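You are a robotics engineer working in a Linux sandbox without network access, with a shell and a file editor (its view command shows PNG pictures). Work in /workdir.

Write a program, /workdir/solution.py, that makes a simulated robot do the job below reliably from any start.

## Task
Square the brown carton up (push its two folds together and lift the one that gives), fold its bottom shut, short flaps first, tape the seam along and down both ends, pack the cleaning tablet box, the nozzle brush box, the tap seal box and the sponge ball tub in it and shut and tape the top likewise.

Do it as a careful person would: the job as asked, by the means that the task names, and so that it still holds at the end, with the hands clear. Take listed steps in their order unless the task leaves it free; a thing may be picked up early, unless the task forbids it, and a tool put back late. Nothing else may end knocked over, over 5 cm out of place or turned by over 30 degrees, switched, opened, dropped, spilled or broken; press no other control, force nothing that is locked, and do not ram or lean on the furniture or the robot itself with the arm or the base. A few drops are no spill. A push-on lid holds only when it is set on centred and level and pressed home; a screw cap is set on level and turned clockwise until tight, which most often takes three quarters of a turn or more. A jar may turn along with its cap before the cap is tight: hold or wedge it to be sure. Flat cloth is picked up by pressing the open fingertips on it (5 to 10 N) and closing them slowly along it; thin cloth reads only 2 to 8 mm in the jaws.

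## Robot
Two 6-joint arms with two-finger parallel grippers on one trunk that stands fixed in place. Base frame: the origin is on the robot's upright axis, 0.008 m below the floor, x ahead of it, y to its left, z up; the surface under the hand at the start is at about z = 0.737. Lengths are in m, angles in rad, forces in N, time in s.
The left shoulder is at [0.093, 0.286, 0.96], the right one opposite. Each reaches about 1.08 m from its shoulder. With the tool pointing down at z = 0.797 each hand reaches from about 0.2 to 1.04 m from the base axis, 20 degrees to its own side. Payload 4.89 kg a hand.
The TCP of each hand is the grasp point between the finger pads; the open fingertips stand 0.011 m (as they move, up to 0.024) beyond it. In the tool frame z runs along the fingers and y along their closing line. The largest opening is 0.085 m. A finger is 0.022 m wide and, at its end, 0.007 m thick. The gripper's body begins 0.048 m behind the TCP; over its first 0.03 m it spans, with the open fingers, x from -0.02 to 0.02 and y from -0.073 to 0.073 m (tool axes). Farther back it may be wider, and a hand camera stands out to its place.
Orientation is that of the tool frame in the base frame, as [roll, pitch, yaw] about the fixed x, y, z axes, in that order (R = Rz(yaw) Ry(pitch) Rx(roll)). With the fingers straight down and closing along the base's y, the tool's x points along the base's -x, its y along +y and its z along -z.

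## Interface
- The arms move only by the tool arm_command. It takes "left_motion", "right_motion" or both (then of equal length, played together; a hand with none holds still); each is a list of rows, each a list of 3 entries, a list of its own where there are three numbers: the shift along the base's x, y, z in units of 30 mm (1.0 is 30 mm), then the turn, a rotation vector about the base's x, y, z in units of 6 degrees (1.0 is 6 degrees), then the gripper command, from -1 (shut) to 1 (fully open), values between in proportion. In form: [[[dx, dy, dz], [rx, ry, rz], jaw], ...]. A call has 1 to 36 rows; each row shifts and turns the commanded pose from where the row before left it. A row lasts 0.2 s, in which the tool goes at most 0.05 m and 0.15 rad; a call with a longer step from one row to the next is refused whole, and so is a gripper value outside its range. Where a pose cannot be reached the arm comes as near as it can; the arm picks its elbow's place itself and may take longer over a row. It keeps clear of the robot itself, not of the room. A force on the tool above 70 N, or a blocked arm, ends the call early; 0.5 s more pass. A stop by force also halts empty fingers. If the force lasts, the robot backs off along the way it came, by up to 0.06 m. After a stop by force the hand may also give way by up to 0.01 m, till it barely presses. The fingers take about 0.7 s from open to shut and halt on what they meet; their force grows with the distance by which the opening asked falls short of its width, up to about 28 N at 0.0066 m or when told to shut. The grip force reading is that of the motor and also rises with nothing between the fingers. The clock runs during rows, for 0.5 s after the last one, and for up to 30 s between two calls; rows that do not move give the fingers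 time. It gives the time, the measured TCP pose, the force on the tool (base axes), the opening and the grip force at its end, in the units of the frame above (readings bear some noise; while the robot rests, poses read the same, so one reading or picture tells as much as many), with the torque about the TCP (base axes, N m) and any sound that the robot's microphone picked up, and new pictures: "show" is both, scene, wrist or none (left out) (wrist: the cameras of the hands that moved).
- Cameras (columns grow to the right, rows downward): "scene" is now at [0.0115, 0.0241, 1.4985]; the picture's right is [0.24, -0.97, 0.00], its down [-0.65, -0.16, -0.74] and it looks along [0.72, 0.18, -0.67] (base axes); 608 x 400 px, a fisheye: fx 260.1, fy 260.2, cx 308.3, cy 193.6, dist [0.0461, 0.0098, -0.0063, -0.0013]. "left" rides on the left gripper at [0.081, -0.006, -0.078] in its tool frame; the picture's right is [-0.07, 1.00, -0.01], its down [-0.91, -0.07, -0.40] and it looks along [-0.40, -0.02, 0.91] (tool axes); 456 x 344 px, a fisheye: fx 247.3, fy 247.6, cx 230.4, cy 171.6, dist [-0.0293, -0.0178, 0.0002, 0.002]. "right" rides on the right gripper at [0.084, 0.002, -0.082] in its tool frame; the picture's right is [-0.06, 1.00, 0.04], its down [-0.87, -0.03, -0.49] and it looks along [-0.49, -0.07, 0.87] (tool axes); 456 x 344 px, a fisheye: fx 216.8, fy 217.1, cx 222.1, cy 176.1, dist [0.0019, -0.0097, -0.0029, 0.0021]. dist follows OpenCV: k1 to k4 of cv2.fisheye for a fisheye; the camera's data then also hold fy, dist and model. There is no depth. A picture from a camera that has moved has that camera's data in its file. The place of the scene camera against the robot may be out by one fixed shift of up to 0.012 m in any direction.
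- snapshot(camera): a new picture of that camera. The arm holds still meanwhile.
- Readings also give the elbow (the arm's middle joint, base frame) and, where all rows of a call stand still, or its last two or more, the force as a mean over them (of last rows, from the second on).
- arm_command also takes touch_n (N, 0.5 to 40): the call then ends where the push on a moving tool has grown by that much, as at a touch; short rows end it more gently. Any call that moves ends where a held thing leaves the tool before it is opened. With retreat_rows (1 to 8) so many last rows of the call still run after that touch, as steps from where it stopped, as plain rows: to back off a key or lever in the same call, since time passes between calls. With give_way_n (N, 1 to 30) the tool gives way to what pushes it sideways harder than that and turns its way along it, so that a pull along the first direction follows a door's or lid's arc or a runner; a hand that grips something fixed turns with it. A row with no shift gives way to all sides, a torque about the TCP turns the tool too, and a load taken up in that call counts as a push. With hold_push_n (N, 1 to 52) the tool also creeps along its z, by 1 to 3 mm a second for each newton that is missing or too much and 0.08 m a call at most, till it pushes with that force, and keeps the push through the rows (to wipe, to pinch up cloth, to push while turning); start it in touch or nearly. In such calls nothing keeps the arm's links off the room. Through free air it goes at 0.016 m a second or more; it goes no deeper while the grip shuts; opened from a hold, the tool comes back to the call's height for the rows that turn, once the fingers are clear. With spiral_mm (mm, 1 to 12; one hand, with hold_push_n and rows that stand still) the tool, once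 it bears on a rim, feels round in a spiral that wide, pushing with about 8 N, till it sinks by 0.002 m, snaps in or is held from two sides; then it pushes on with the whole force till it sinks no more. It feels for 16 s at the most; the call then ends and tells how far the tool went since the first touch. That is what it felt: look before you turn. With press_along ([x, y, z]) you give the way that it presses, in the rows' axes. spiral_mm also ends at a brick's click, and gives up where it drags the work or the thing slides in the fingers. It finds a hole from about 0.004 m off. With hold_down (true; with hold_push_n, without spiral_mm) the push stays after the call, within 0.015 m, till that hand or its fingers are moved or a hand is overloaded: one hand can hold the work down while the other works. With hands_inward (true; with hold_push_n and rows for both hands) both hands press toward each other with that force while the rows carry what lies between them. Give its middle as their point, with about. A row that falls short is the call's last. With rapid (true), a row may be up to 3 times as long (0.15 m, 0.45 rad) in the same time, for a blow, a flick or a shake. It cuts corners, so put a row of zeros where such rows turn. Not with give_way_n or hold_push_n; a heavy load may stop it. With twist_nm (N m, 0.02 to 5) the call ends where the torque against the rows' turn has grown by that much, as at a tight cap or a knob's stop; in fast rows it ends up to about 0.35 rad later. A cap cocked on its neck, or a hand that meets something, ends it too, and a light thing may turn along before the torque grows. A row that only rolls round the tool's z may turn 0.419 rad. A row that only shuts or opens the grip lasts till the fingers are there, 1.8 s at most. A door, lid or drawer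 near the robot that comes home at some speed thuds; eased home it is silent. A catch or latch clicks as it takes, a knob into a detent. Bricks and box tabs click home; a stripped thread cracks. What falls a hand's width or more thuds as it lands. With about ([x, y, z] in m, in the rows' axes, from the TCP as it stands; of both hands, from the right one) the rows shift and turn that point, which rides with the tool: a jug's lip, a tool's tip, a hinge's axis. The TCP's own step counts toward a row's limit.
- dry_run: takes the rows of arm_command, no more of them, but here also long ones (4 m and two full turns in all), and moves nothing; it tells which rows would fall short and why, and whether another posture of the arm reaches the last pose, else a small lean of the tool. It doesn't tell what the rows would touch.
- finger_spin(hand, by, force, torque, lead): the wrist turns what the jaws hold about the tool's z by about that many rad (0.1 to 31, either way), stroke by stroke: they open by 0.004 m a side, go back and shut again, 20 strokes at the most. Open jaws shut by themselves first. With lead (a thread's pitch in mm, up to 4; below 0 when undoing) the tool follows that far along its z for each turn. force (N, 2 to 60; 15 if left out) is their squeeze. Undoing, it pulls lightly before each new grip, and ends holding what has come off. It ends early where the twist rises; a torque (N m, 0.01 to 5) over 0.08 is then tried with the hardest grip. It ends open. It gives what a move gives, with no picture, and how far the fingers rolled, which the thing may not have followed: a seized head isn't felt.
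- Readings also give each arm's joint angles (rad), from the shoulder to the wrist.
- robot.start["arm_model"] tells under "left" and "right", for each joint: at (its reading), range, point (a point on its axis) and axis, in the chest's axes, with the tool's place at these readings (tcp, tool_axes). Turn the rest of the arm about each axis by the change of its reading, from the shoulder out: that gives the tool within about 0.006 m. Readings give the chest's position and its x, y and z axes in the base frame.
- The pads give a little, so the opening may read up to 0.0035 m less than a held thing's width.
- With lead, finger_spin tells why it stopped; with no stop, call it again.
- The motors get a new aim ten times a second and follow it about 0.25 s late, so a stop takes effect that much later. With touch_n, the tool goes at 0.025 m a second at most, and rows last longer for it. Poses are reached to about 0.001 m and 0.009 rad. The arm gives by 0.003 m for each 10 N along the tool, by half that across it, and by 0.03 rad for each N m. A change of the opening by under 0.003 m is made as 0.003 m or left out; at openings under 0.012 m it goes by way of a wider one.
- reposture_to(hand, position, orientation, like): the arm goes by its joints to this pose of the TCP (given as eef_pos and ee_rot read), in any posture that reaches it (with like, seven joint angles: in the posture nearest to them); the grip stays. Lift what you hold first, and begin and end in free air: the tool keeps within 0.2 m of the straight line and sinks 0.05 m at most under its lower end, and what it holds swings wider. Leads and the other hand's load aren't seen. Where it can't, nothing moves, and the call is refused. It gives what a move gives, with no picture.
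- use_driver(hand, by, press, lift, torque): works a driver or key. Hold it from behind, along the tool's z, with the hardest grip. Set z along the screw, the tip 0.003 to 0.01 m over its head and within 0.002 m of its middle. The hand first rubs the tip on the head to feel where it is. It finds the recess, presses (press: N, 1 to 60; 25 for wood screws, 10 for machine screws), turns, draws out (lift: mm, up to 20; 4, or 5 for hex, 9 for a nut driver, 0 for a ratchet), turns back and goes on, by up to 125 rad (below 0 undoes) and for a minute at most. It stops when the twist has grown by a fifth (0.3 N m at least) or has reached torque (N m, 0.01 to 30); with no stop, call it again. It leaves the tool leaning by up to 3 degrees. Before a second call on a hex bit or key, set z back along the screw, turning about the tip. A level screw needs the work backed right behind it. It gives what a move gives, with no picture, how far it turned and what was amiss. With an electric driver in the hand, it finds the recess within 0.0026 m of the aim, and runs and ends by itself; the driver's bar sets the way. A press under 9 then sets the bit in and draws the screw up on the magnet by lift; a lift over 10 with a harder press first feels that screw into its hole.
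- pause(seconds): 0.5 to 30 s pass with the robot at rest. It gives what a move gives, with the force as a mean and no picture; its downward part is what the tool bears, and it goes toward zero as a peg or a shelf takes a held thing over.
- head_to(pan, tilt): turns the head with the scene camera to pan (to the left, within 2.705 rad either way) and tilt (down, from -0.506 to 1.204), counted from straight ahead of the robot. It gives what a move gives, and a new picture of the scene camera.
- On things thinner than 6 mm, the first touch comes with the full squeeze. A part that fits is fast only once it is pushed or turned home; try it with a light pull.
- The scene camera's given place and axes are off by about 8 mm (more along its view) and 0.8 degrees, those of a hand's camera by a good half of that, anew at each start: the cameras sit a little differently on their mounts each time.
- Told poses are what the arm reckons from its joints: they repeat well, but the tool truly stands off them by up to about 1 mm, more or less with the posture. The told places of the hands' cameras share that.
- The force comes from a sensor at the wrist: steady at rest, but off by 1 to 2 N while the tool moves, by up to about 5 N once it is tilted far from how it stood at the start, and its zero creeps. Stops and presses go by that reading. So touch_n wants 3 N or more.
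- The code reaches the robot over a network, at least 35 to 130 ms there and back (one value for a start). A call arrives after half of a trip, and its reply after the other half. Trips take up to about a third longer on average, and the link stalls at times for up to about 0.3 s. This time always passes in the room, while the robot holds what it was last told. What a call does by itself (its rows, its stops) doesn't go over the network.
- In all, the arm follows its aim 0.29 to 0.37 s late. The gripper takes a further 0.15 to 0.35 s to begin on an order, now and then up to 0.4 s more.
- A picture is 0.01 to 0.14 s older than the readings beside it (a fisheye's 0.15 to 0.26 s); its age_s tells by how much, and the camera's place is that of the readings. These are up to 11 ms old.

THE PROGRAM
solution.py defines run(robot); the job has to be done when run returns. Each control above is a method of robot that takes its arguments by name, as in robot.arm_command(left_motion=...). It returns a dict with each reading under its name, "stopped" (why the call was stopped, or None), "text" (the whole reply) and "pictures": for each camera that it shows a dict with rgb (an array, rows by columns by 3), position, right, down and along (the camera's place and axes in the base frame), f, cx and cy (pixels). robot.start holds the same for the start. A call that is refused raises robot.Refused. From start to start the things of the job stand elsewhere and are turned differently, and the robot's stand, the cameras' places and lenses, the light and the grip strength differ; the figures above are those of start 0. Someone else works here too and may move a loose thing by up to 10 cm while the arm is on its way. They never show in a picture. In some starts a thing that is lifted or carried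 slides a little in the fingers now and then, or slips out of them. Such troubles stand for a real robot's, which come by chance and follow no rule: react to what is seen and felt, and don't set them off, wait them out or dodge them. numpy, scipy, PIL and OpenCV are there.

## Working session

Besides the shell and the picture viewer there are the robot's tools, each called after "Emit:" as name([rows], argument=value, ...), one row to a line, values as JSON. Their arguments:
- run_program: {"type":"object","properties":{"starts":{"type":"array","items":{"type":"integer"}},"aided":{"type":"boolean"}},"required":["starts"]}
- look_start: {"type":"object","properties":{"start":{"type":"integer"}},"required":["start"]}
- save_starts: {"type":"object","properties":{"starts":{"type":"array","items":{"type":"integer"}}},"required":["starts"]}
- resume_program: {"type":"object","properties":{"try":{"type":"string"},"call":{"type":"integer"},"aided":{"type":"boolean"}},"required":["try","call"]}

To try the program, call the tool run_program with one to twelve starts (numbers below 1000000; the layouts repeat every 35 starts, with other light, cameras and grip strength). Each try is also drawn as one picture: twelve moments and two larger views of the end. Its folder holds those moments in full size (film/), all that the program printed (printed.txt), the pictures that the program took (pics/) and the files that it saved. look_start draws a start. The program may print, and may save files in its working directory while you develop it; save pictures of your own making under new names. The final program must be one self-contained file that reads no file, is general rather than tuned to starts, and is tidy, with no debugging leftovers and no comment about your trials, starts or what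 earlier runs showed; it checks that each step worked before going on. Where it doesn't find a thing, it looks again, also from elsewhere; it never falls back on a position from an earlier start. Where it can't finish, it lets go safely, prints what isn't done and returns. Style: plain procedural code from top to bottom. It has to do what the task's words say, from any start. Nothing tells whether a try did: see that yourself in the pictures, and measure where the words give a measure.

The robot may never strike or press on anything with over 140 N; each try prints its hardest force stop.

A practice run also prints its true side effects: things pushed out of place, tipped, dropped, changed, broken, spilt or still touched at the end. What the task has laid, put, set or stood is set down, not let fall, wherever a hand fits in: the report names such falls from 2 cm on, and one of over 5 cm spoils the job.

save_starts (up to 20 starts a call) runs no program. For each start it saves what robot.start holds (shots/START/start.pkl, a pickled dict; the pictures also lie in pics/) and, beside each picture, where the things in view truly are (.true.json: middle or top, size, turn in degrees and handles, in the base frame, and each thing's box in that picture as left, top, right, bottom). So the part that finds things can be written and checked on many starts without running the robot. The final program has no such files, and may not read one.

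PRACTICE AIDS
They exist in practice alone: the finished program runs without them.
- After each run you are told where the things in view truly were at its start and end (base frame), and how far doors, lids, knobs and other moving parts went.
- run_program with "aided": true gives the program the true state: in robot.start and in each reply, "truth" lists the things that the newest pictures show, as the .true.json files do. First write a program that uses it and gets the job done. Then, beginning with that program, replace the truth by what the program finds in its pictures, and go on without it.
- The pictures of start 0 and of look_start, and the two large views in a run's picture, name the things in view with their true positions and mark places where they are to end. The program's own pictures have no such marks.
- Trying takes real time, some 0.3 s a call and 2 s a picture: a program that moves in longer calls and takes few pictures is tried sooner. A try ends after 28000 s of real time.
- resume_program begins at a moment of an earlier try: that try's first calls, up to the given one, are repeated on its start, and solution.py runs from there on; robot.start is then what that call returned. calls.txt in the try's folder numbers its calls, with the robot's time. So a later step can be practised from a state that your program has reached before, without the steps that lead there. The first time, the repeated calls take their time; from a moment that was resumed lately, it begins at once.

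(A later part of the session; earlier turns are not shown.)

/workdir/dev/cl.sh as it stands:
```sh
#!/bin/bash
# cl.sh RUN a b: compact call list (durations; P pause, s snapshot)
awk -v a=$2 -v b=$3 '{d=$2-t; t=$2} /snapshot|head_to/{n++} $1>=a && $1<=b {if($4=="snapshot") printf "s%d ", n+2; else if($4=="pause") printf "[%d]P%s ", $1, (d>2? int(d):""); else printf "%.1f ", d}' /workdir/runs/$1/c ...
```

Emit:
run_program(starts=[241,242,244,245,248,254,256,262,265,268,273,278], aided=false)

```text
start 241: the program ran to its end; ended at 1301 s after 486 calls; force stops 0; side effects: none; picture: runs/103_start241/film.png
truly, at the start (base frame, m): brown carton middle [0.633, -0.018, 0.733], turned -113.0 degrees; cleaning tablet box middle [0.732, 0.164, 0.748], turned -46.0 degrees; brown carton inside top [0.592, -0.001, 0.81], turned -113.0 degrees; nozzle brush box middle [0.905, -0.088, 0.745], turned -114.0 degrees; tap seal box middle [0.846, 0.083, 0.745], turned 66.0 degrees; sponge ball tub middle [0.84, 0.22, 0.75], turned 166.0 degrees; brown carton back top flap middle [0.655, -0.191, 0.742], turned to 0.0 degrees (shut 90.0, open 0.0); red tape gun middle [0.497, -0.314, 0.76], turned -41.0 degrees; brown carton back wall middle [0.573, -0.156, 0.742], turned to 178.0 degrees (shut 90.0, open 0.0); brown carton left bottom flap middle [0.568, 0.048, 0.739], turned to 0.0 degrees (shut 90.0, open 0.0); brown carton left wall middle [0.646, 0.014, 0.739], turned to 2.0 degrees (shut 90.0, open 0.0); carton leaflet middle [0.932, -0.353, 0.864], turned -151.0 degrees; brown carton back bottom flap middle [0.492, -0.121, 0.742], turned to 0.0 degrees (shut 90.0, open 0.0); brown carton front top flap middle [0.714, -0.053, 0.733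], turned to 0.0 degrees (shut 90.0, open 0.0); brown carton left top flap middle [0.724, -0.019, 0.739], turned to 0.0 degrees (shut 90.0, open 0.0); brown carton front bottom flap middle [0.551, 0.017, 0.733], turned to 0.0 degrees (shut 90.0, open 0.0)
truly, at the end (base frame, m): brown carton middle [0.716, -0.083, 0.784], turned -142.0 degrees; red tape gun middle [0.497, -0.314, 0.76], turned -40.0 degrees; brown carton right wall middle [0.58, -0.093, 0.784], turned to 89.0 degrees (shut 90.0, open 0.0); brown carton right top flap middle [0.609, -0.069, 0.83], turned to 90.0 degrees (shut 90.0, open 0.0); brown carton front top flap middle [0.692, -0.053, 0.834], turned to 90.3 degrees (shut 90.0, open 0.0); brown carton back top flap middle [0.642, 0.006, 0.834], turned to 90.3 degrees (shut 90.0, open 0.0); brown carton back wall middle [0.619, 0.036, 0.784], turned to 91.0 degrees (shut 90.0, open 0.0); brown carton left top flap middle [0.725, 0.022, 0.83], turned to 90.0 degrees (shut 90.0, open 0.0)
truly, parts that move: brown carton back top flap turns from 90 (shut) to 0 (open) degrees: 0 at the start, -37.6 to 90.5 on the way, 90.3 at the end; brown carton back wall turns from 90 (shut) to 0 (open) degrees: 178 at the start, 45 to 178 on the way, 91 at the end; brown carton left bottom flap turns from 90 (shut) to 0 (open) degrees: 0 at the start, 0 to 148.8 on the way, 89.7 at the end; brown carton left wall turns from 90 (shut) to 0 (open) degrees: 2 at the start, 2 to 135 on the way, 89 at the end; brown carton back bottom flap turns from 90 (shut) to 0 (open) degrees: 0 at the start, -1.8 to 90.3 on the way, 90 at the end; brown carton front top flap turns from 90 (shut) to 0 (open) degrees: 0 at the start, -42.9 to 90.3 on the way, 90.3 at the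 end; brown carton left top flap turns from 90 (shut) to 0 (open) degrees: 0 at the start, 0 to 113.2 on the way, 90 at the end; brown carton front bottom flap turns from 90 (shut) to 0 (open) degrees: 0 at the start, 0 to 90.3 on the way, 90 at the end
The carton is packed and taped.

start 242: the program ran to its end; ended at 1613 s after 614 calls; force stops 0; side effects: none; picture: runs/103_start242/film.png
truly, at the start (base frame, m): cleaning tablet box middle [0.88, 0.238, 0.751], turned -85.0 degrees; brown carton inside top [0.698, 0.077, 0.814], turned -143.0 degrees; nozzle brush box middle [0.948, 0.044, 0.748], turned -85.0 degrees; tap seal box middle [1.006, 0.132, 0.748], turned -156.0 degrees; sponge ball tub middle [0.856, 0.12, 0.752], turned 16.0 degrees; red tape gun middle [0.475, -0.269, 0.764], turned -6.0 degrees; brown carton back wall middle [0.604, -0.048, 0.746], turned to 178.0 degrees (shut 90.0, open 0.0); brown carton back top flap middle [0.657, -0.119, 0.746], turned to 0.0 degrees (shut 90.0, open 0.0); brown carton back bottom flap middle [0.551, 0.023, 0.746], turned to 0.0 degrees (shut 90.0, open 0.0); brown carton left bottom flap middle [0.702, 0.13, 0.744], turned to 0.0 degrees (shut 90.0, open 0.0); brown carton front bottom flap middle [0.671, 0.113, 0.737], turned to 0.0 degrees (shut 90.0, open 0.0)
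truly, at the end (base frame, m): brown carton middle [0.749, -0.074, 0.788], turned -135.0 degrees
truly, parts that move: brown carton back wall turns from 90 (shut) to 0 (open) degrees: 178 at the start, 45 to 178 on the way, 89.7 at the end; brown carton back top flap turns from 90 (shut) to 0 (open) degrees: 0 at the start, -40.7 to 91.9 on the way, 90.3 at the end; brown carton back bottom flap turns from 90 (shut) to 0 (open) degrees: 0 at the start, -2.1 to 90.4 on the way, 90 at the end; brown carton left bottom flap turns from 90 (shut) to 0 (open) degrees: 0 at the start, 0 to 149.9 on the way, 89.8 at the end; brown carton front bottom flap turns from 90 (shut) to 0 (open) degrees: 0 at the start, 0 to 90.4 on the way, 90.1 at the end; brown carton left wall turns from 90 (shut) to 0 (open) degrees: 2 at the start, 2 to 135 on the way, 90.3 at the end; brown carton front top flap turns from 90 (shut) to 0 (open) degrees: 0 at the start, -42.5 to 90.3 on the way, 90.3 at the end; brown carton left top flap turns from 90 (shut) to 0 (open) degrees: 0 at the start, 0 to 117.5 on the way, 90 at the end
Trouble while packing the goods: the left hand feels nothing where it should press
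Trouble while packing the goods: the nozzle brush box has moved
The carton is packed and taped.

start 244: the program ran to its end; ended at 1539 s after 562 calls; force stops 0; side effects: none; picture: runs/103_start244/film.png
truly, at the start (base frame, m): cleaning tablet box middle [0.965, 0.287, 0.749], turned -28.0 degrees; brown carton inside top [0.637, 0.14, 0.813], turned -115.0 degrees; nozzle brush box middle [0.909, 0.16, 0.747], turned 80.0 degrees; tap seal box middle [0.869, 0.318, 0.747], turned -152.0 degrees; sponge ball tub middle [0.758, 0.343, 0.751], turned -97.0 degrees; red tape gun middle [0.546, -0.235, 0.763], turned 17.0 degrees; brown carton back wall middle [0.615, -0.015, 0.745], turned to 178.0 degrees (shut 90.0, open 0.0); brown carton back bottom flap middle [0.534, 0.022, 0.745], turned to 0.0 degrees (shut 90.0, open 0.0); brown carton back top flap middle [0.695, -0.052, 0.745], turned to 0.0 degrees (shut 90.0, open 0.0); brown carton left bottom flap middle [0.615, 0.189, 0.743], turned to 0.0 degrees (shut 90.0, open 0.0); brown carton front bottom flap middle [0.597, 0.159, 0.736], turned to 0.0 degrees (shut 90.0, open 0.0); brown carton left wall middle [0.692, 0.153, 0.743], turned to 2.0 degrees (shut 90.0, open 0.0); brown carton front top flap middle [0.758, 0.084, 0.736], turned to 0.0 degrees (shut 90.0, open 0.0); brown carton left top flap middle [0.769, 0.118, 0.743], turned to 0.0 degrees (shut 90.0, open 0.0)
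truly, at the end (base frame, m): brown carton middle [0.659, 0.149, 0.787], turned 11.0 degrees; red tape gun middle [0.545, -0.235, 0.763], turned 18.0 degrees; brown carton left wall middle [0.564, 0.052, 0.787], turned to 90.0 degrees (shut 90.0, open 0.0); brown carton back wall middle [0.688, -0.002, 0.787], turned to 90.0 degrees (shut 90.0, open 0.0); brown carton left top flap middle [0.601, 0.06, 0.834], turned to 89.9 degrees (shut 90.0, open 0.0); brown carton back top flap middle [0.681, 0.036, 0.837], turned to 90.2 degrees (shut 90.0, open 0.0); brown carton front top flap middle [0.666, 0.112, 0.837], turned to 90.1 degrees (shut 90.0, open 0.0); brown carton right top flap middle [0.746, 0.088, 0.834], turned to 89.9 degrees (shut 90.0, open 0.0)
truly, parts that move: brown carton back wall turns from 90 (shut) to 0 (open) degrees: 178 at the start, 45 to 178 on the way, 90 at the end; brown carton back bottom flap turns from 90 (shut) to 0 (open) degrees: 0 at the start, -1.9 to 90.3 on the way, 90 at the end; brown carton back top flap turns from 90 (shut) to 0 (open) degrees: 0 at the start, -42 to 90.2 on the way, 90.2 at the end; brown carton left bottom flap turns from 90 (shut) to 0 (open) degrees: 0 at the start, 0 to 147 on the way, 89.7 at the end; brown carton front bottom flap turns from 90 (shut) to 0 (open) degrees: 0 at the start, 0 to 90.3 on the way, 90 at the end; brown carton left wall turns from 90 (shut) to 0 (open) degrees: 2 at the start, 2 to 135 on the way, 90 at the end; brown carton front top flap turns from 90 (shut) to 0 (open) degrees: 0 at the start, -40.9 to 92 on the way, 90.1 at the end; brown carton left top flap turns from 90 (shut) to 0 (open) degrees: 0 at the start, 0 to 115.5 on the way, 89.9 at the end
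Trouble while taping the bottom: there is no room to tape the seam
The carton is packed and taped.

start 245: the program ran to its end; ended at 663 s after 235 calls; force stops 0; side effects: none; picture: runs/103_start245/film.png
truly, at the start (base frame, m): cleaning tablet box middle [1.011, 0.286, 0.753], turned 15.0 degrees; brown carton inside top [0.724, 0.173, 0.816], turned -110.0 degrees; nozzle brush box middle [0.868, 0.459, 0.75], turned 39.0 degrees; tap seal box middle [0.88, 0.358, 0.75], turned 59.0 degrees; sponge ball tub middle [0.955, 0.416, 0.757], turned 86.0 degrees; brown carton back bottom flap middle [0.631, 0.047, 0.748], turned to 0.0 degrees (shut 90.0, open 0.0); brown carton back wall middle [0.715, 0.017, 0.748], turned to 178.0 degrees (shut 90.0, open 0.0); red tape gun middle [0.659, -0.168, 0.766], turned -2.0 degrees; brown carton back top flap middle [0.798, -0.014, 0.748], turned to 0.0 degrees (shut 90.0, open 0.0); brown carton front bottom flap middle [0.683, 0.188, 0.739], turned to 0.0 degrees (shut 90.0, open 0.0); brown carton left bottom flap middle [0.698, 0.219, 0.746], turned to 0.0 degrees (shut 90.0, open 0.0); brown carton left wall middle [0.778, 0.19, 0.746], turned to 2.0 degrees (shut 90.0, open 0.0); brown carton front top flap middle [0.85, 0.127, 0.739], turned to 0.0 degrees (shut 90.0, open 0.0); brown carton left top flap middle [0.858, 0.161, 0.746], turned to 0.0 degrees (shut 90.0, open 0.0)
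truly, at the end (base frame, m): brown carton middle [0.517, 0.088, 0.864], turned -171.0 degrees; cleaning tablet box middle [1.011, 0.286, 0.753], turned 15.0 degrees; brown carton inside top [0.53, 0.013, 0.909], turned -171.0 degrees; nozzle brush box middle [0.868, 0.459, 0.75], turned 39.0 degrees; tap seal box middle [0.88, 0.358, 0.75], turned 59.0 degrees; sponge ball tub middle [0.955, 0.416, 0.757], turned 86.0 degrees; brown carton left bottom flap middle [0.602, 0.025, 0.91], turned to 90.5 degrees (shut 90.0, open 0.0); brown carton left wall middle [0.64, 0.031, 0.864], turned to 89.6 degrees (shut 90.0, open 0.0); red tape gun middle [0.843, -0.064, 0.766], turned 50.0 degrees; brown carton back bottom flap middle [0.535, -0.026, 0.914], turned to 90.3 degrees (shut 90.0, open 0.0); brown carton left top flap middle [0.64, 0.031, 0.779], turned to -0.1 degrees (shut 90.0, open 0.0); brown carton front bottom flap middle [0.523, 0.051, 0.914], turned to 90.3 degrees (shut 90.0, open 0.0); brown carton back wall middle [0.541, -0.063, 0.864], turned to 90.4 degrees (shut 90.0, open 0.0); carton leaflet middle [1.058, -0.151, 0.87], turned -125.0 degrees; brown carton right bottom flap middle [0.457, 0.0, 0.911], turned to 90.2 degrees (shut 90.0, open 0.0); brown carton right wall middle [0.419, -0.006, 0.864], turned to 89.6 degrees (shut 90.0, open 0.0)
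truly, parts that move: brown carton back bottom flap turns from 90 (shut) to 0 (open) degrees: 0 at the start, -1.8 to 90.4 on the way, 90.3 at the end; brown carton back wall turns from 90 (shut) to 0 (open) degrees: 178 at the start, 45 to 178 on the way, 90.4 at the end; brown carton back top flap turns from 90 (shut) to 0 (open) degrees: 0 at the start, 0 to 1.5 on the way, 1.2 at the end; brown carton front bottom flap turns from 90 (shut) to 0 (open) degrees: 0 at the start, 0 to 90.3 on the way, 90.3 at the end; brown carton left bottom flap turns from 90 (shut) to 0 (open) degrees: 0 at the start, 0 to 149.7 on the way, 90.5 at the end; brown carton left wall turns from 90 (shut) to 0 (open) degrees: 2 at the start, 2 to 135 on the way, 89.6 at the end; brown carton front top flap turns from 90 (shut) to 0 (open) degrees: 0 at the start, 0 to 1.1 on the way, 0.8 at the end; brown carton left top flap turns from 90 (shut) to 0 (open) degrees: 0 at the start, -0.1 to 0 on the way, -0.1 at the end
Trouble while taping the bottom: a move was cut short: stopped in row 7 (left hand): the held thing left the tool; the commanded pose is now the measured one
Trouble while taping the bottom: there is no room to slide the gun
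Trouble while taping the bottom: there is no room to slide the gun
Trouble while taping the bottom: there is no room to slide the gun
Trouble while taping the bottom: there is no room to slide the gun
Trouble while taping the bottom: there is no room to slide the gun
Not done: taping the bottom, turning the carton over, packing the goods, folding the top, taping the top, putting the tape gun back, taking the hands away

start 248: the program ran to its end; ended at 1433 s after 542 calls; force stops 0; side effects: none; picture: runs/103_start248/film.png
truly, at the start (base frame, m): cleaning tablet box middle [0.824, 0.355, 0.738], turned -162.0 degrees; brown carton inside top [0.704, 0.207, 0.801], turned -124.0 degrees; nozzle brush box middle [1.026, 0.304, 0.735], turned 156.0 degrees; tap seal box middle [0.822, 0.51, 0.735], turned -113.0 degrees; sponge ball tub middle [0.908, 0.414, 0.742], turned -101.0 degrees; red tape gun middle [0.583, -0.136, 0.752], turned 18.0 degrees; brown carton right bottom flap middle [0.567, 0.076, 0.727], turned to -0.0 degrees (shut 90.0, open 0.0); brown carton back wall middle [0.657, 0.057, 0.734], turned to 178.0 degrees (shut 90.0, open 0.0); brown carton back bottom flap middle [0.584, 0.107, 0.734], turned to 0.0 degrees (shut 90.0, open 0.0); brown carton back top flap middle [0.73, 0.008, 0.734], turned to 0.0 degrees (shut 90.0, open 0.0); brown carton left bottom flap middle [0.691, 0.258, 0.731], turned to 0.0 degrees (shut 90.0, open 0.0); brown carton front bottom flap middle [0.668, 0.231, 0.725], turned to 0.0 degrees (shut 90.0, open 0.0); brown carton front top flap middle [0.815, 0.131, 0.725], turned to 0.0 degrees (shut 90.0, open 0.0); brown carton left wall middle [0.761, 0.21, 0.731], turned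 to 2.0 degrees (shut 90.0, open 0.0)
truly, at the end (base frame, m): brown carton middle [0.71, 0.227, 0.775], turned 22.0 degrees; red tape gun middle [0.583, -0.136, 0.752], turned 18.0 degrees; brown carton left wall middle [0.635, 0.113, 0.775], turned to 90.2 degrees (shut 90.0, open 0.0); brown carton left top flap middle [0.671, 0.127, 0.822], turned to 89.9 degrees (shut 90.0, open 0.0); brown carton back wall middle [0.767, 0.084, 0.775], turned to 89.8 degrees (shut 90.0, open 0.0); brown carton back top flap middle [0.753, 0.119, 0.826], turned to 90.2 degrees (shut 90.0, open 0.0); brown carton back bottom flap middle [0.753, 0.119, 0.725], turned to 90.0 degrees (shut 90.0, open 0.0); brown carton front top flap middle [0.725, 0.191, 0.826], turned to 90.1 degrees (shut 90.0, open 0.0)
truly, parts that move: brown carton right bottom flap turns from 90 (shut) to 0 (open) degrees: -0 at the start, -0 to 149.8 on the way, 89.8 at the end; brown carton back wall turns from 90 (shut) to 0 (open) degrees: 178 at the start, 45.1 to 178 on the way, 89.8 at the end; brown carton back bottom flap turns from 90 (shut) to 0 (open) degrees: 0 at the start, -2.3 to 90.4 on the way, 90 at the end; brown carton back top flap turns from 90 (shut) to 0 (open) degrees: 0 at the start, -38.4 to 90.3 on the way, 90.2 at the end; brown carton left bottom flap turns from 90 (shut) to 0 (open) degrees: 0 at the start, 0 to 149.3 on the way, 89.7 at the end; brown carton front bottom flap turns from 90 (shut) to 0 (open) degrees: 0 at the start, 0 to 90.4 on the way, 90 at the end; brown carton front top flap turns from 90 (shut) to 0 (open) degrees: 0 at the start, -43.6 to 91.8 on the way, 90.1 at the end; brown carton left wall turns from 90 (shut) to 0 (open) degrees: 2 at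 the start, 2 to 134.9 on the way, 90.2 at the end
The carton is packed and taped.

start 254: the program ran to its end; ended at 1453 s after 518 calls; force stops 0; side effects: none; picture: runs/103_start254/film.png
truly, at the start (base frame, m): cleaning tablet box middle [0.792, 0.214, 0.754], turned -130.0 degrees; brown carton inside top [0.604, 0.047, 0.816], turned -134.0 degrees; nozzle brush box middle [0.845, 0.083, 0.751], turned -58.0 degrees; tap seal box middle [0.925, 0.187, 0.751], turned -139.0 degrees; sponge ball tub middle [0.743, 0.3, 0.756], turned 48.0 degrees; brown carton back top flap middle [0.597, -0.154, 0.748], turned to 0.0 degrees (shut 90.0, open 0.0); brown carton back wall middle [0.532, -0.092, 0.748], turned to 178.0 degrees (shut 90.0, open 0.0); red tape gun middle [0.4, -0.286, 0.766], turned 9.0 degrees; brown carton back bottom flap middle [0.468, -0.031, 0.748], turned to 0.0 degrees (shut 90.0, open 0.0); brown carton front top flap middle [0.7, -0.045, 0.739], turned to 0.0 degrees (shut 90.0, open 0.0); brown carton left top flap middle [0.722, -0.017, 0.745], turned to 0.0 degrees (shut 90.0, open 0.0); brown carton left wall middle [0.66, 0.042, 0.745], turned to 2.0 degrees (shut 90.0, open 0.0); brown carton left bottom flap middle [0.599, 0.1, 0.745], turned to 0.0 degrees (shut 90.0, open 0.0); brown carton front bottom flap middle [0.572, 0.078, 0.739], turned to 0.0 degrees (shut 90.0, open 0.0); carton leaflet middle [0.889, -0.307, 0.87], turned -135.0 degrees
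truly, at the end (base frame, m): brown carton middle [0.67, -0.07, 0.79], turned -133.0 degrees
truly, parts that move: brown carton back top flap turns from 90 (shut) to 0 (open) degrees: 0 at the start, -41.2 to 91.1 on the way, 90.3 at the end; brown carton back wall turns from 90 (shut) to 0 (open) degrees: 178 at the start, 45 to 178 on the way, 88.4 at the end; brown carton back bottom flap turns from 90 (shut) to 0 (open) degrees: 0 at the start, -2.7 to 90.3 on the way, 90 at the end; brown carton front top flap turns from 90 (shut) to 0 (open) degrees: 0 at the start, -40.7 to 90.3 on the way, 90.3 at the end; brown carton left top flap turns from 90 (shut) to 0 (open) degrees: 0 at the start, 0 to 112 on the way, 90 at the end; brown carton left wall turns from 90 (shut) to 0 (open) degrees: 2 at the start, 2 to 135 on the way, 91.6 at the end; brown carton left bottom flap turns from 90 (shut) to 0 (open) degrees: 0 at the start, 0 to 149.3 on the way, 89.7 at the end; brown carton front bottom flap turns from 90 (shut) to 0 (open) degrees: 0 at the start, 0 to 90.4 on the way, 90 at the end
The carton is packed and taped.

start 256: the program ran to its end; ended at 1445 s after 554 calls; force stops 0; side effects: none; picture: runs/103_start256/film.png
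truly, at the start (base frame, m): cleaning tablet box middle [0.903, 0.098, 0.738], turned 63.0 degrees; brown carton inside top [0.736, -0.106, 0.801], turned -163.0 degrees; nozzle brush box middle [0.866, -0.037, 0.735], turned -81.0 degrees; tap seal box middle [0.792, 0.067, 0.735], turned -161.0 degrees; sponge ball tub middle [0.964, -0.162, 0.741], turned 85.0 degrees; brown carton right bottom flap middle [0.548, -0.123, 0.727], turned to -0.0 degrees (shut 90.0, open 0.0); brown carton right wall middle [0.573, -0.204, 0.727], turned to 2.0 degrees (shut 90.0, open 0.0); red tape gun middle [0.455, -0.377, 0.752], turned -33.0 degrees; brown carton back bottom flap middle [0.58, -0.108, 0.734], turned to 0.0 degrees (shut 90.0, open 0.0); brown carton back wall middle [0.607, -0.193, 0.734], turned to 178.0 degrees (shut 90.0, open 0.0); brown carton back top flap middle [0.634, -0.278, 0.734], turned to 0.0 degrees (shut 90.0, open 0.0); brown carton left bottom flap middle [0.758, -0.057, 0.731], turned to 0.0 degrees (shut 90.0, open 0.0); brown carton front bottom flap middle [0.723, -0.063, 0.725], turned to 0.0 degrees (shut 90.0, open 0.0); brown carton front top flap middle [0.777, -0.233, 0.725], turned to 0.0 degrees (shut 90.0, open 0.0); brown carton left wall middle [0.783, -0.138, 0.731], turned to 2.0 degrees (shut 90.0, open 0.0)
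truly, at the end (base frame, m): brown carton middle [0.635, -0.051, 0.775], turned 39.0 degrees
truly, parts that move: brown carton right bottom flap turns from 90 (shut) to 0 (open) degrees: -0 at the start, -0 to 148.1 on the way, 89.7 at the end; brown carton right wall turns from 90 (shut) to 0 (open) degrees: 2 at the start, 2 to 135 on the way, 90.1 at the end; brown carton back bottom flap turns from 90 (shut) to 0 (open) degrees: 0 at the start, -2.1 to 90.3 on the way, 90 at the end; brown carton back wall turns from 90 (shut) to 0 (open) degrees: 178 at the start, 45 to 178 on the way, 89.9 at the end; brown carton back top flap turns from 90 (shut) to 0 (open) degrees: 0 at the start, -41.6 to 90.3 on the way, 90.3 at the end; brown carton left bottom flap turns from 90 (shut) to 0 (open) degrees: 0 at the start, 0 to 150.2 on the way, 89.7 at the end; brown carton front bottom flap turns from 90 (shut) to 0 (open) degrees: 0 at the start, 0 to 90.3 on the way, 90 at the end; brown carton front top flap turns from 90 (shut) to 0 (open) degrees: 0 at the start, -41.6 to 91.9 on the way, 90.3 at the end
Trouble while packing the goods: a move was cut short: stopped in row 3 (right hand): the held thing left the tool; the commanded pose is now the measured one
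The carton is packed and taped.

start 262: the program ran to its end; ended at 1501 s after 587 calls; force stops 0; side effects: none; picture: runs/103_start262/film.png
truly, at the start (base frame, m): brown carton middle [0.674, -0.139, 0.73], turned -64.0 degrees; cleaning tablet box middle [0.776, 0.07, 0.745], turned 36.0 degrees; brown carton inside top [0.634, -0.158, 0.807], turned -64.0 degrees; nozzle brush box middle [0.852, -0.055, 0.742], turned 92.0 degrees; tap seal box middle [0.927, 0.072, 0.742], turned -96.0 degrees; sponge ball tub middle [0.96, -0.012, 0.746], turned -84.0 degrees; red tape gun middle [0.456, -0.294, 0.757], turned -93.0 degrees; brown carton left bottom flap middle [0.582, -0.144, 0.736], turned to 0.0 degrees (shut 90.0, open 0.0); brown carton front bottom flap middle [0.594, -0.178, 0.73], turned to 0.0 degrees (shut 90.0, open 0.0); brown carton back bottom flap middle [0.66, -0.312, 0.739], turned to 0.0 degrees (shut 90.0, open 0.0); brown carton left wall middle [0.658, -0.107, 0.736], turned to 2.0 degrees (shut 90.0, open 0.0); brown carton left top flap middle [0.734, -0.07, 0.736], turned to 0.0 degrees (shut 90.0, open 0.0); brown carton back wall middle [0.74, -0.273, 0.739], turned to 178.0 degrees (shut 90.0, open 0.0); brown carton front top flap middle [0.753, -0.099, 0.73], turned to 0.0 degrees (shut 90.0, open 0.0)
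truly, at the end (base frame, m): brown carton middle [0.764, -0.152, 0.781], turned -142.0 degrees
truly, parts that move: brown carton left bottom flap turns from 90 (shut) to 0 (open) degrees: 0 at the start, 0 to 148 on the way, 89.7 at the end; brown carton front bottom flap turns from 90 (shut) to 0 (open) degrees: 0 at the start, 0 to 90.3 on the way, 90 at the end; brown carton back bottom flap turns from 90 (shut) to 0 (open) degrees: 0 at the start, -1.8 to 90.3 on the way, 90 at the end; brown carton left wall turns from 90 (shut) to 0 (open) degrees: 2 at the start, 2 to 135 on the way, 90 at the end; brown carton left top flap turns from 90 (shut) to 0 (open) degrees: 0 at the start, 0 to 113.7 on the way, 90 at the end; brown carton back wall turns from 90 (shut) to 0 (open) degrees: 178 at the start, 45 to 178 on the way, 90 at the end; brown carton front top flap turns from 90 (shut) to 0 (open) degrees: 0 at the start, -40.5 to 90.3 on the way, 90.3 at the end; brown carton back top flap turns from 90 (shut) to 0 (open) degrees: 0 at the start, -41.1 to 91.5 on the way, 90.3 at the end
Trouble while packing the goods: a move was cut short: stopped in row 9 (right hand): the held thing left the tool; the commanded pose is now the measured one
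The carton is packed and taped.

start 265: the program ran to its end; ended at 1375 s after 551 calls; force stops 0; side effects: none; picture: runs/103_start265/film.png
truly, at the start (base frame, m): cleaning tablet box middle [0.881, -0.156, 0.741], turned -123.0 degrees; brown carton inside top [0.583, -0.052, 0.804], turned -131.0 degrees; nozzle brush box middle [0.819, 0.012, 0.738], turned -54.0 degrees; tap seal box middle [0.917, 0.136, 0.738], turned -63.0 degrees; sponge ball tub middle [0.956, 0.02, 0.743], turned 44.0 degrees; carton leaflet middle [0.919, -0.39, 0.858], turned -126.0 degrees; brown carton back top flap middle [0.584, -0.253, 0.736], turned to 0.0 degrees (shut 90.0, open 0.0); brown carton front top flap middle [0.683, -0.14, 0.727], turned to 0.0 degrees (shut 90.0, open 0.0); brown carton left top flap middle [0.704, -0.111, 0.733], turned to 0.0 degrees (shut 90.0, open 0.0); brown carton back wall middle [0.518, -0.194, 0.736], turned to 178.0 degrees (shut 90.0, open 0.0); red tape gun middle [0.477, -0.411, 0.754], turned -35.0 degrees; brown carton left wall middle [0.64, -0.055, 0.733], turned to 2.0 degrees (shut 90.0, open 0.0); brown carton left bottom flap middle [0.576, 0.001, 0.733], turned to 0.0 degrees (shut 90.0, open 0.0); brown carton front bottom flap middle [0.55, -0.023, 0.727], turned to 0.0 degrees (shut 90.0, open 0.0); brown carton back bottom flap middle [0.451, -0.136, 0.736], turned to 0.0 degrees (shut 90.0, open 0.0)
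truly, at the end (base frame, m): brown carton middle [0.726, -0.188, 0.778], turned -142.0 degrees
truly, parts that move: brown carton back top flap turns from 90 (shut) to 0 (open) degrees: 0 at the start, -37.9 to 91.7 on the way, 90.3 at the end; brown carton front top flap turns from 90 (shut) to 0 (open) degrees: 0 at the start, -44.9 to 90.3 on the way, 90.3 at the end; brown carton left top flap turns from 90 (shut) to 0 (open) degrees: 0 at the start, 0 to 117.5 on the way, 90 at the end; brown carton back wall turns from 90 (shut) to 0 (open) degrees: 178 at the start, 45 to 178 on the way, 89.4 at the end; brown carton left wall turns from 90 (shut) to 0 (open) degrees: 2 at the start, 2 to 135 on the way, 90.6 at the end; brown carton left bottom flap turns from 90 (shut) to 0 (open) degrees: 0 at the start, 0 to 149.2 on the way, 89.7 at the end; brown carton front bottom flap turns from 90 (shut) to 0 (open) degrees: 0 at the start, 0 to 90.4 on the way, 90 at the end; brown carton back bottom flap turns from 90 (shut) to 0 (open) degrees: 0 at the start, -1.8 to 90.3 on the way, 90 at the end
The carton is packed and taped.

start 268: the program ran to its end; ended at 1490 s after 570 calls; force stops 0; side effects: none; picture: runs/103_start268/film.png
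truly, at the start (base frame, m): cleaning tablet box middle [0.989, -0.002, 0.738], turned -75.0 degrees; brown carton inside top [0.705, -0.045, 0.801], turned -126.0 degrees; nozzle brush box middle [0.864, 0.095, 0.735], turned 175.0 degrees; tap seal box middle [0.746, 0.158, 0.735], turned -99.0 degrees; sponge ball tub middle [0.916, 0.178, 0.742], turned -109.0 degrees; brown carton back top flap middle [0.723, -0.244, 0.734], turned to 0.0 degrees (shut 90.0, open 0.0); brown carton back wall middle [0.652, -0.192, 0.734], turned to 178.0 degrees (shut 90.0, open 0.0); red tape gun middle [0.536, -0.363, 0.752], turned -51.0 degrees; brown carton back bottom flap middle [0.58, -0.139, 0.734], turned to 0.0 degrees (shut 90.0, open 0.0); brown carton front top flap middle [0.812, -0.124, 0.724], turned to 0.0 degrees (shut 90.0, open 0.0); brown carton left top flap middle [0.83, -0.093, 0.731], turned to 0.0 degrees (shut 90.0, open 0.0); brown carton left wall middle [0.761, -0.043, 0.731], turned to 2.0 degrees (shut 90.0, open 0.0); brown carton front bottom flap middle [0.669, -0.018, 0.724], turned to 0.0 degrees (shut 90.0, open 0.0); carton leaflet middle [0.987, -0.371, 0.855], turned -127.0 degrees; brown carton left bottom flap middle [0.693, 0.008, 0.731], turned to 0.0 degrees (shut 90.0, open 0.0)
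truly, at the end (base frame, m): brown carton middle [0.737, -0.122, 0.775], turned -148.0 degrees; red tape gun middle [0.54, -0.362, 0.752], turned -51.0 degrees
truly, parts that move: brown carton back top flap turns from 90 (shut) to 0 (open) degrees: 0 at the start, -41.9 to 91.7 on the way, 90.3 at the end; brown carton back wall turns from 90 (shut) to 0 (open) degrees: 178 at the start, 45.7 to 178 on the way, 90.1 at the end; brown carton back bottom flap turns from 90 (shut) to 0 (open) degrees: 0 at the start, -1.9 to 90.2 on the way, 90 at the end; brown carton front top flap turns from 90 (shut) to 0 (open) degrees: 0 at the start, -42 to 90.3 on the way, 90.3 at the end; brown carton left top flap turns from 90 (shut) to 0 (open) degrees: 0 at the start, 0 to 115.7 on the way, 90 at the end; brown carton left wall turns from 90 (shut) to 0 (open) degrees: 2 at the start, 2 to 134.3 on the way, 89.9 at the end; brown carton front bottom flap turns from 90 (shut) to 0 (open) degrees: 0 at the start, 0 to 90.3 on the way, 90 at the end; brown carton left bottom flap turns from 90 (shut) to 0 (open) degrees: 0 at the start, 0 to 147.6 on the way, 89.7 at the end
The carton is packed and taped.

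start 273: the program ran to its end; ended at 1602 s after 573 calls; force stops 0; side effects: none; picture: runs/103_start273/film.png
truly, at the start (base frame, m): cleaning tablet box middle [0.749, 0.173, 0.747], turned 161.0 degrees; brown carton inside top [0.683, 0.03, 0.81], turned -132.0 degrees; nozzle brush box middle [0.936, 0.008, 0.744], turned -9.0 degrees; tap seal box middle [0.837, 0.293, 0.744], turned 173.0 degrees; sponge ball tub middle [0.877, 0.122, 0.749], turned -28.0 degrees; red tape gun middle [0.483, -0.264, 0.761], turned -17.0 degrees; brown carton back bottom flap middle [0.549, -0.051, 0.743], turned to 0.0 degrees (shut 90.0, open 0.0); brown carton back wall middle [0.615, -0.111, 0.743], turned to 178.0 degrees (shut 90.0, open 0.0); brown carton back top flap middle [0.681, -0.17, 0.743], turned to 0.0 degrees (shut 90.0, open 0.0); brown carton left bottom flap middle [0.676, 0.083, 0.74], turned to 0.0 degrees (shut 90.0, open 0.0); brown carton front bottom flap middle [0.65, 0.06, 0.733], turned to 0.0 degrees (shut 90.0, open 0.0)
truly, at the end (base frame, m): brown carton middle [0.734, -0.041, 0.784], turned -135.0 degrees
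truly, parts that move: brown carton back bottom flap turns from 90 (shut) to 0 (open) degrees: 0 at the start, -2.5 to 90.3 on the way, 90 at the end; brown carton back wall turns from 90 (shut) to 0 (open) degrees: 178 at the start, 45.1 to 178 on the way, 91.8 at the end; brown carton back top flap turns from 90 (shut) to 0 (open) degrees: 0 at the start, -38.8 to 91.2 on the way, 90.3 at the end; brown carton left bottom flap turns from 90 (shut) to 0 (open) degrees: 0 at the start, 0 to 147.8 on the way, 89.7 at the end; brown carton front bottom flap turns from 90 (shut) to 0 (open) degrees: 0 at the start, 0 to 90.3 on the way, 90 at the end; brown carton left wall turns from 90 (shut) to 0 (open) degrees: 2 at the start, 2 to 134.9 on the way, 88.2 at the end; brown carton front top flap turns from 90 (shut) to 0 (open) degrees: 0 at the start, -43.4 to 90.3 on the way, 90.3 at the end; brown carton left top flap turns from 90 (shut) to 0 (open) degrees: 0 at the start, -0.1 to 118.5 on the way, 90 at the end
The carton is packed and taped.

start 278: the program ran to its end; ended at 1593 s after 559 calls; force stops 0; side effects: none; picture: runs/103_start278/film.png
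truly, at the start (base frame, m): cleaning tablet box middle [0.806, 0.284, 0.738], turned 50.0 degrees; brown carton inside top [0.67, 0.084, 0.801], turned 180.0 degrees; nozzle brush box middle [0.92, 0.187, 0.735], turned 131.0 degrees; tap seal box middle [0.674, 0.333, 0.735], turned -86.0 degrees; sponge ball tub middle [0.729, 0.19, 0.74], turned -44.0 degrees; brown carton back top flap middle [0.52, -0.049, 0.734], turned to 0.0 degrees (shut 90.0, open 0.0); red tape gun middle [0.378, -0.204, 0.752], turned -5.0 degrees; brown carton front top flap middle [0.67, -0.049, 0.725], turned to 0.0 degrees (shut 90.0, open 0.0); brown carton back wall middle [0.52, 0.04, 0.734], turned to 178.0 degrees (shut 90.0, open 0.0); brown carton left top flap middle [0.705, -0.046, 0.731], turned to 0.0 degrees (shut 90.0, open 0.0); carton leaflet middle [0.798, -0.235, 0.856], turned -131.0 degrees; brown carton left wall middle [0.705, 0.039, 0.731], turned to 2.0 degrees (shut 90.0, open 0.0); brown carton back bottom flap middle [0.52, 0.128, 0.734], turned to 0.0 degrees (shut 90.0, open 0.0); brown carton front bottom flap middle [0.67, 0.128, 0.725], turned to 0.0 degrees (shut 90.0, open 0.0); brown carton left bottom flap middle [0.705, 0.124, 0.731], turned to 0.0 degrees (shut 90.0, open 0.0)
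truly, at the end (base frame, m): brown carton middle [0.648, 0.006, 0.775], turned -128.0 degrees
truly, parts that move: brown carton back top flap turns from 90 (shut) to 0 (open) degrees: 0 at the start, -40.1 to 90.3 on the way, 90.3 at the end; brown carton front top flap turns from 90 (shut) to 0 (open) degrees: 0 at the start, -42.5 to 90.3 on the way, 90.3 at the end; brown carton back wall turns from 90 (shut) to 0 (open) degrees: 178 at the start, 45 to 178 on the way, 89.3 at the end; brown carton left top flap turns from 90 (shut) to 0 (open) degrees: 0 at the start, 0 to 118.7 on the way, 90 at the end; brown carton left wall turns from 90 (shut) to 0 (open) degrees: 2 at the start, 2 to 135 on the way, 90.7 at the end; brown carton back bottom flap turns from 90 (shut) to 0 (open) degrees: 0 at the start, -2.1 to 90.4 on the way, 90 at the end; brown carton front bottom flap turns from 90 (shut) to 0 (open) degrees: 0 at the start, 0 to 90.3 on the way, 90 at the end; brown carton left bottom flap turns from 90 (shut) to 0 (open) degrees: 0 at the start, 0 to 145.9 on the way, 89.7 at the end
The carton is packed and taped.
```

View /workdir/runs/103_start245/film.png

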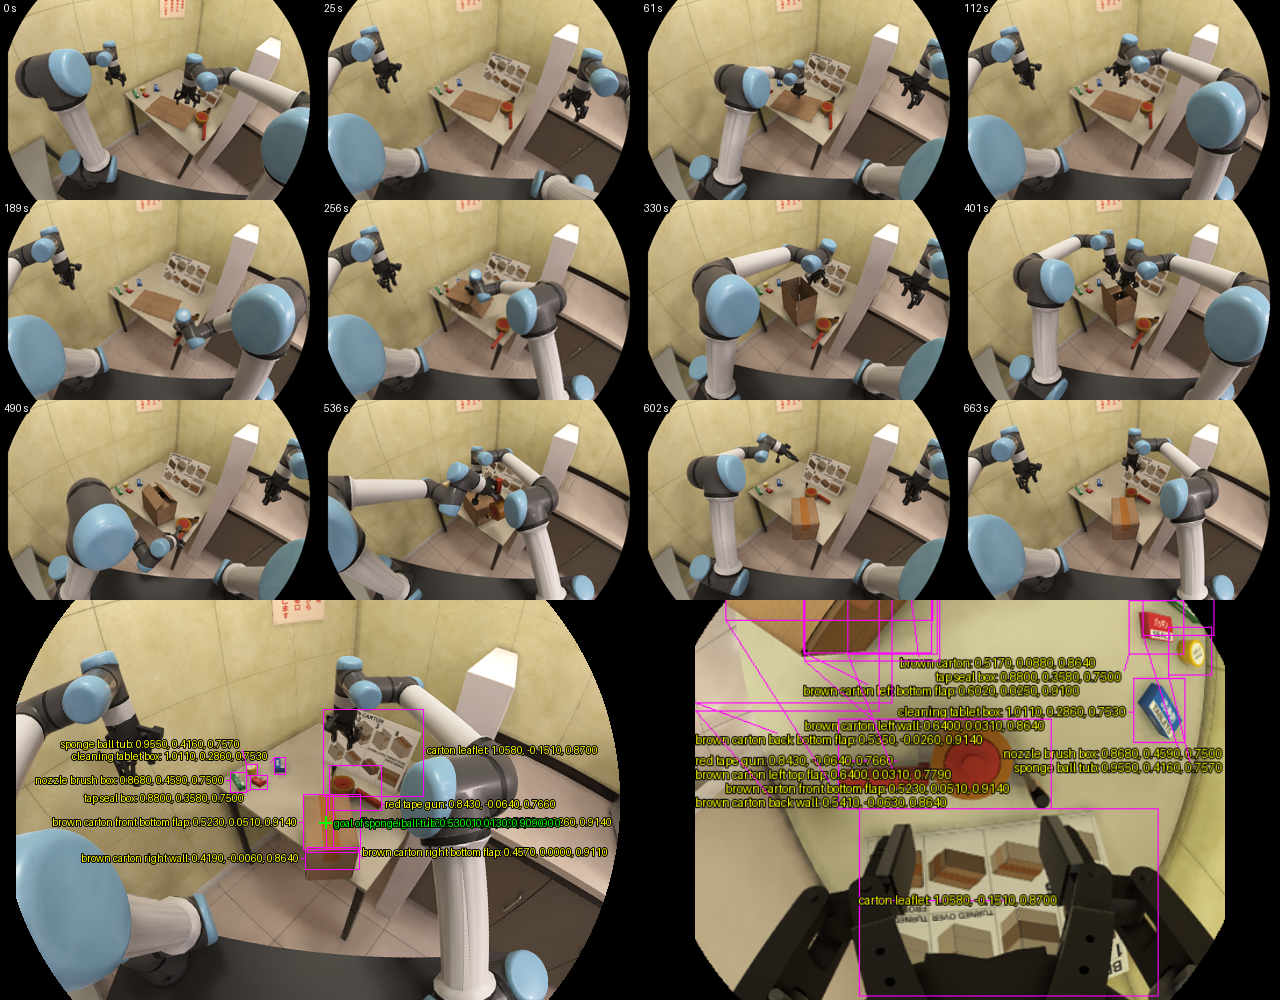

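```bash
cd /workdir; cp solution.py dev/solution_B.py; cat src/g_tape.py; dev/cl.sh 103_start245 195 235
```

```text
# ---------------------------------------------------------------- taping

TAIL, HANDLE, ROLLER_RADIUS = 0.045, 0.0224, 0.012
HEEL = 44  # With the hand tilted this far, the handle bears on the palm and the gun cannot sag in the jaws.
HOLDING = dict(ahead_x=(-0.09, -0.05, -0.02), ahead_lean=(-40, -15, 0), ahead_spin=(-35, 0, 35),
               aside_x=(-0.08, 0, 0.08), aside_lean_x=(-45, 0, 45), aside_lean_y=(0, 30, 55), aside_spin=(-60, 80, 220))


def gun_grip(tilt=HEEL, camera=1):
    return shift(-0.042 - 0.02 * sin(tilt), -0.0175, 0) @ turn(Y, -tilt) @ DOWN @ turn(Z, 90 - 90 * camera)


def roller_at(lid, x, z, pitch):
    """The gun upright over the seam, its roller's axle at x and z, its handle raised by pitch from the seam."""
    return lid @ shift(x, 0, z) @ turn(Y, pitch) @ turn(X, 90) @ shift(-ROLLER)


def strip(lid):
    """The gun's way up the first end and onto the lid, and from there along the seam and down the far end."""
    end = HALF[0]
    up_the_end = [(0.04, -TAIL), (0.001, -TAIL), (0.001, -0.008), (0.012, 0.003), (0.006, 0.013), (-0.008, 0.012),
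                  (-0.012, 0.0085), (-0.05, 0.0085)]
    down_the_end = [(-0.008, 0.006), (0.003, 0.006), (0.012, 0.006), (0.018, -0.003), (0.005, -0.003), (0.018, -0.003),
                    (0.018, -0.015), (0.005, -0.015), (0.005, -TAIL)]
    onto = [(end + x, z, 90) for x, z in up_the_end]
    along = [(end - 0.05, 0.008, 90), (0.02, 0.008, 87), (-0.02, 0.008, 77), (-0.06, 0.0075, 63)]
    along += [(-end - x, z, 42) for x, z in down_the_end]
    cut = [(-end - 0.006, -TAIL, 54), (-end - 0.04, -TAIL + 0.01, 60)]
    return [roller_at(lid, *np.transpose(part)) for part in (onto, along, cut)]


def holding_poses(lid, ahead_x, ahead_lean, ahead_spin, aside_x, aside_lean_x, aside_lean_y, aside_spin):
    """The free hand astride the seam ahead of the gun, and then beside the seam."""
    on_seam = lid @ shift(ahead_x, 0, -FINGERTIPS[0] * sin(ahead_lean))
    return (fingertips_at(on_seam @ turn(Z, ahead_spin), ahead_lean, 0, 0, 0.07),
            fingertips_at(lid @ shift(aside_x, 0.056, 0.005), aside_lean_x, aside_lean_y, aside_spin))


def rate_taping(lid, grip, **holding):
    onto, along, cut = strip(lid)
    routes = onto[..., [0, 6, 7], :, :], np.concatenate([along, cut], -3)
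    ahead, aside = holding_poses(lid, **holding)
    return np.hstack([rate({"left": route @ grip, "right": pose}, {"left": 0.022, "right": gap},
                           {"left": (inverse(grip), GUN_BALLS[:-2])}, [shut_box(lid)])
                      for route, pose, gap in zip(routes, (shift(0, 0, vec(0.075, 0, 0)) @ ahead, aside), (0.07, 0))])


def rate_fetching(lid, gun):
    return rate({"left": gun @ gun_grip() @ WAY_IN}, {"left": 0.05}, work=[shut_box(lid, 0.065)])


def lay_out_work():
    """Works out where the carton has to stand for both seams to be taped, and where the gun is to lie meanwhile."""
    rim = balls_for(-vec(HALF[0], HALF[2], 0), vec(HALF[0], HALF[2], 0.03), 0.012)[:, :3]

    def rate_stand(x, y, yaw, **settings):
        room = np.min([box_distance(apply(on_table(x, y, yaw), rim), *box).min(-1) for box in loose_things()], 0)
        return np.hstack([room] + [rate_taping(on_table(x, y, yaw, height + SHUT), gun_grip(), **settings)
                                   for height in (SHUT, HALF[1])])

    def rate_rest(x, y, yaw):
        gun = on_table(x, y, yaw, GUN_HEIGHT)
        middles = apply(gun, GUN_BALLS[:, :3])
        bench = now["table"], vec(0.03, 0.15, 0), vec(0.4, 0.6, 0.1)
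        room = [(box_distance(middles, *box) - GUN_BALLS[:, 3]).min(-1) + slack
                for box, slack in ((bench, 0.025), (furniture()[1], 0), (furniture()[3], 0.012))]
        return np.hstack(room + [rate_fetching(now["stand"] @ shift(0, 0, HALF[1] + SHUT), gun)])

    with leaving_out("carton", "gun"):
        stand = choose("work on the carton", rate_stand, x=(0.11, 0.115, 0.2), y=(0.3, 0.38, 0.47),
                       yaw=(-160, -155 - heading(now["table"][:3, 0]), -80), **HOLDING)
        now["stand"] = on_table(stand["x"], stand["y"], stand["yaw"])
        rest = choose("lay the gun ready", rate_rest, x=(0.04, 0.07, 0.25), y=(0.05, 0.065, 0.13), yaw=(-70, 0, 35))
    now["gun's rest"] = rest["x"], rest["y"], rest["yaw"]


def slide_gun(*place):
    """Takes the gun by its handle and draws it over the table to a place."""
    def route(tilt, camera, lag):
        way = sliding("gun", *place, 2 ** lag)[..., [0, *range(7), 6], :, :]
        return way @ shift(0, 0, 0.011 * cos(2 * tilt)) @ gun_grip(tilt, camera) @ WAY_IN[[0, *[1] * 7, 0]]

    def rating(side, **settings):
        room = room_along(sliding("gun", *place, 2 ** settings["lag"]), GUN_BALLS)
        return np.hstack([rate_either(side, route(**settings), 0.05), np.maximum(room / 6 + 0.025, ROOM_NEEDED)])

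    with leaving_out("gun"):
        chosen = choose("slide the gun", rating, side=EITHER, camera=EITHER, tilt=(0, 15, 35), lag=(-2, 0, 2))
    hand = hand_on(chosen.pop("side"))
    now["gap"][hand] = 0.05
    close_on("gun", hand, route(**chosen), HANDLE)
    poses = shift(0, 0, 0.001) @ route(**chosen)[1:-1]
    play({hand: poses}, speed=0.025, spin=0.2, touch_n=12)
    note("gun", aim(hand) @ inverse(poses[0]) @ place_of("gun"))
    set_gaps(**{hand: 0.05})
    play({hand: [aim(hand) @ STAND_OFF]}, speed=0.08)
    see("gun")
    if not lies_near(place_of("gun"), on_table(*place, GUN_HEIGHT), 0.02, 10):
        raise RuntimeError("the gun does not lie where it should")


def fetch_gun(lid):
    """The left hand takes the gun to the seam's first end. Returns its grip, as seen there."""
    rest, grip = place_of("gun"), gun_grip()
    first = strip(lid)[0][0]
    make_way("right", [rest @ grip @ STAND_OFF, first @ grip])
    take("gun", "left", grip, 0.05, HANDLE, GUN_BALLS)
    carry(first)
    gun = see_off_table("gun", measured("left") @ inverse(grip), "left")
    if gun is None or not lies_near(gun, first, 0.025, 14):
        raise RuntimeError("the gun does not sit right in the hand")
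    now["load"]["left"] = inverse(measured("left")) @ gun, GUN_BALLS
    return inverse(gun) @ measured("left")


def bear_on(face, grip, give, free):
    """Presses the roller on a face of the carton (a frame with z out of it). Returns the grip as felt by that."""
    press("left", -face[:3, 2], 7, give, free, 0.02)
    gun = measured("left") @ inverse(grip)
    gap = apply(inverse(face) @ gun, ROLLER)[2] - ROLLER_RADIUS
    return inverse(shift(-gap * face[:3, 2]) @ gun) @ measured("left")


def draw_tape(end, grip):
    """The right hand holds the flaps shut; the left one draws tape up one end, along the seam and down the other."""
    lid = lid_frame()
    with leaving_out("carton"):
        holding = choose("tape the seam", lambda **holding: rate_taping(lid, grip, **holding), **HOLDING)
    now["gap"]["right"] = 0.07
    travel("right", shift(0, 0, 0.075) @ holding_poses(lid, **holding)[0])
    look_again("carton")
    ahead, aside = holding_poses(lid_frame(), **holding)
    play({"right": shift(0, 0, vec(0.075, -0.009)) @ ahead}, speed=0.05)
    note_folds(flaps(end, True), 90)
    look_again("carton")
    lid, free = lid_frame(), feel("left")
    onto, along, cut = strip(lid)
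    play({"left": onto[:2] @ grip}, speed=0.04)
    grip = bear_on(lid @ shift(HALF[0], 0, 0) @ turn(Y, 90), grip, 0.0014, free)
    for part in (onto[1:7], onto[6:]):
        play({"left": part @ grip}, speed=0.04)
        grip = bear_on(lid, grip, 0.00045, free)
    play({"right": [shift(0, 0, 0.03) @ ahead]}, speed=0.05)
    now["gap"]["right"] = 0
    travel("right", shift(0, 0, 0.03) @ aside)
    play({"right": [shift(0, 0, -0.008) @ aside]}, speed=0.05)
    play({"left": along @ grip}, speed=0.05)
    play({"left": cut @ grip}, speed=0.05, spin=0.25)
    play({"right": [shift(0, 0, 0.04) @ aside]}, speed=0.08)


def check_tape(end):
    """Looks from both ends whether the flaps stay shut and the tape shows, redder or shinier than the board."""
    lid, contrasts = lid_frame(), []
    band = np.array([(HALF[0], 0, -z) for z in (0.012, 0.02, 0.028)]
                    + [(x, 0, -0.002) for x in (0.1, 0.08, 0.06, 0.04, 0.02)])
    for side in SIDE.values():
        out = lid @ turn(Z, 90 - 90 * side)
        hand = go_and_view(HANDS, apply(out, band[3]), distance=(0.17, 0.2, 0.28), elevation=(35, 50, 62),
                           bearing=heading(out[:3, 0]) + vec(-35, 0, 35),
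                           facing=heading(out[:3, 0]) + vec(120, 180, 240))
        picture, = take_pictures(hand)
        points = apply(into_camera(picture) @ out, band[:, None] + np.outer([-0.01, 0.01, -0.045, 0.045], Y))
        tones, _ = sample(picture, cv2.GaussianBlur(picture["tones"], (0, 0), 1.5), points)
        change = tones[:, :2] - tones[:, 2:]
        contrasts += list(np.maximum(change[..., 0] - change[..., 1], np.linalg.norm(change, axis=-1) / 3).min(1))
    now["support"] = np.array(contrasts)
    see("carton", with_folds(flaps(end, True), SET * 90))
    if folds(flaps(end, True)).min() < 80 or np.sort(contrasts)[1] < 0.04:
        raise RuntimeError("the tape does not lie along the seam and down both ends")
    note_folds(np.r_[flaps(end, False), flaps(end, True)], 90)


def tape_seam(end):
    stand_up(end, 0.005)
    if not lies_near(place_of("gun"), on_table(*now["gun's rest"], GUN_HEIGHT), 0.025, 12):
        slide_gun(*now["gun's rest"])
    grip = fetch_gun(lid_frame())
    draw_tape(end, grip)
    rest = now["held"]["origin"]
    make_way("right", [rest @ grip @ STAND_OFF, aim("left")])
    put(rest)
    check_tape(end)


def put_gun_back():
    """Slides the parcel clear of the table's edge and of the gun's place, and the gun back there."""
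    slide_carton(on_table(0.18, max(now["gun's place"][1] + 0.33, 0.42),
                          heading(now["stand"][:3, 0] @ now["table"][:3, :3])))
    slide_gun(*now["gun's place"])
1.5 8.0 3.9 2.4 1.3 8.2 5.3 2.1 0.9 1.8 0.9 2.2 [207]P s63 6.9 [210]P s64 8.2 5.4 [214]P s65 5.2 0.9 1.8 0.9 3.8 1.0 1.7 1.0 3.9 1.0 1.7 1.0 3.7 0.9 1.6 0.9 3.6 0.9 2.0 0.9 
```

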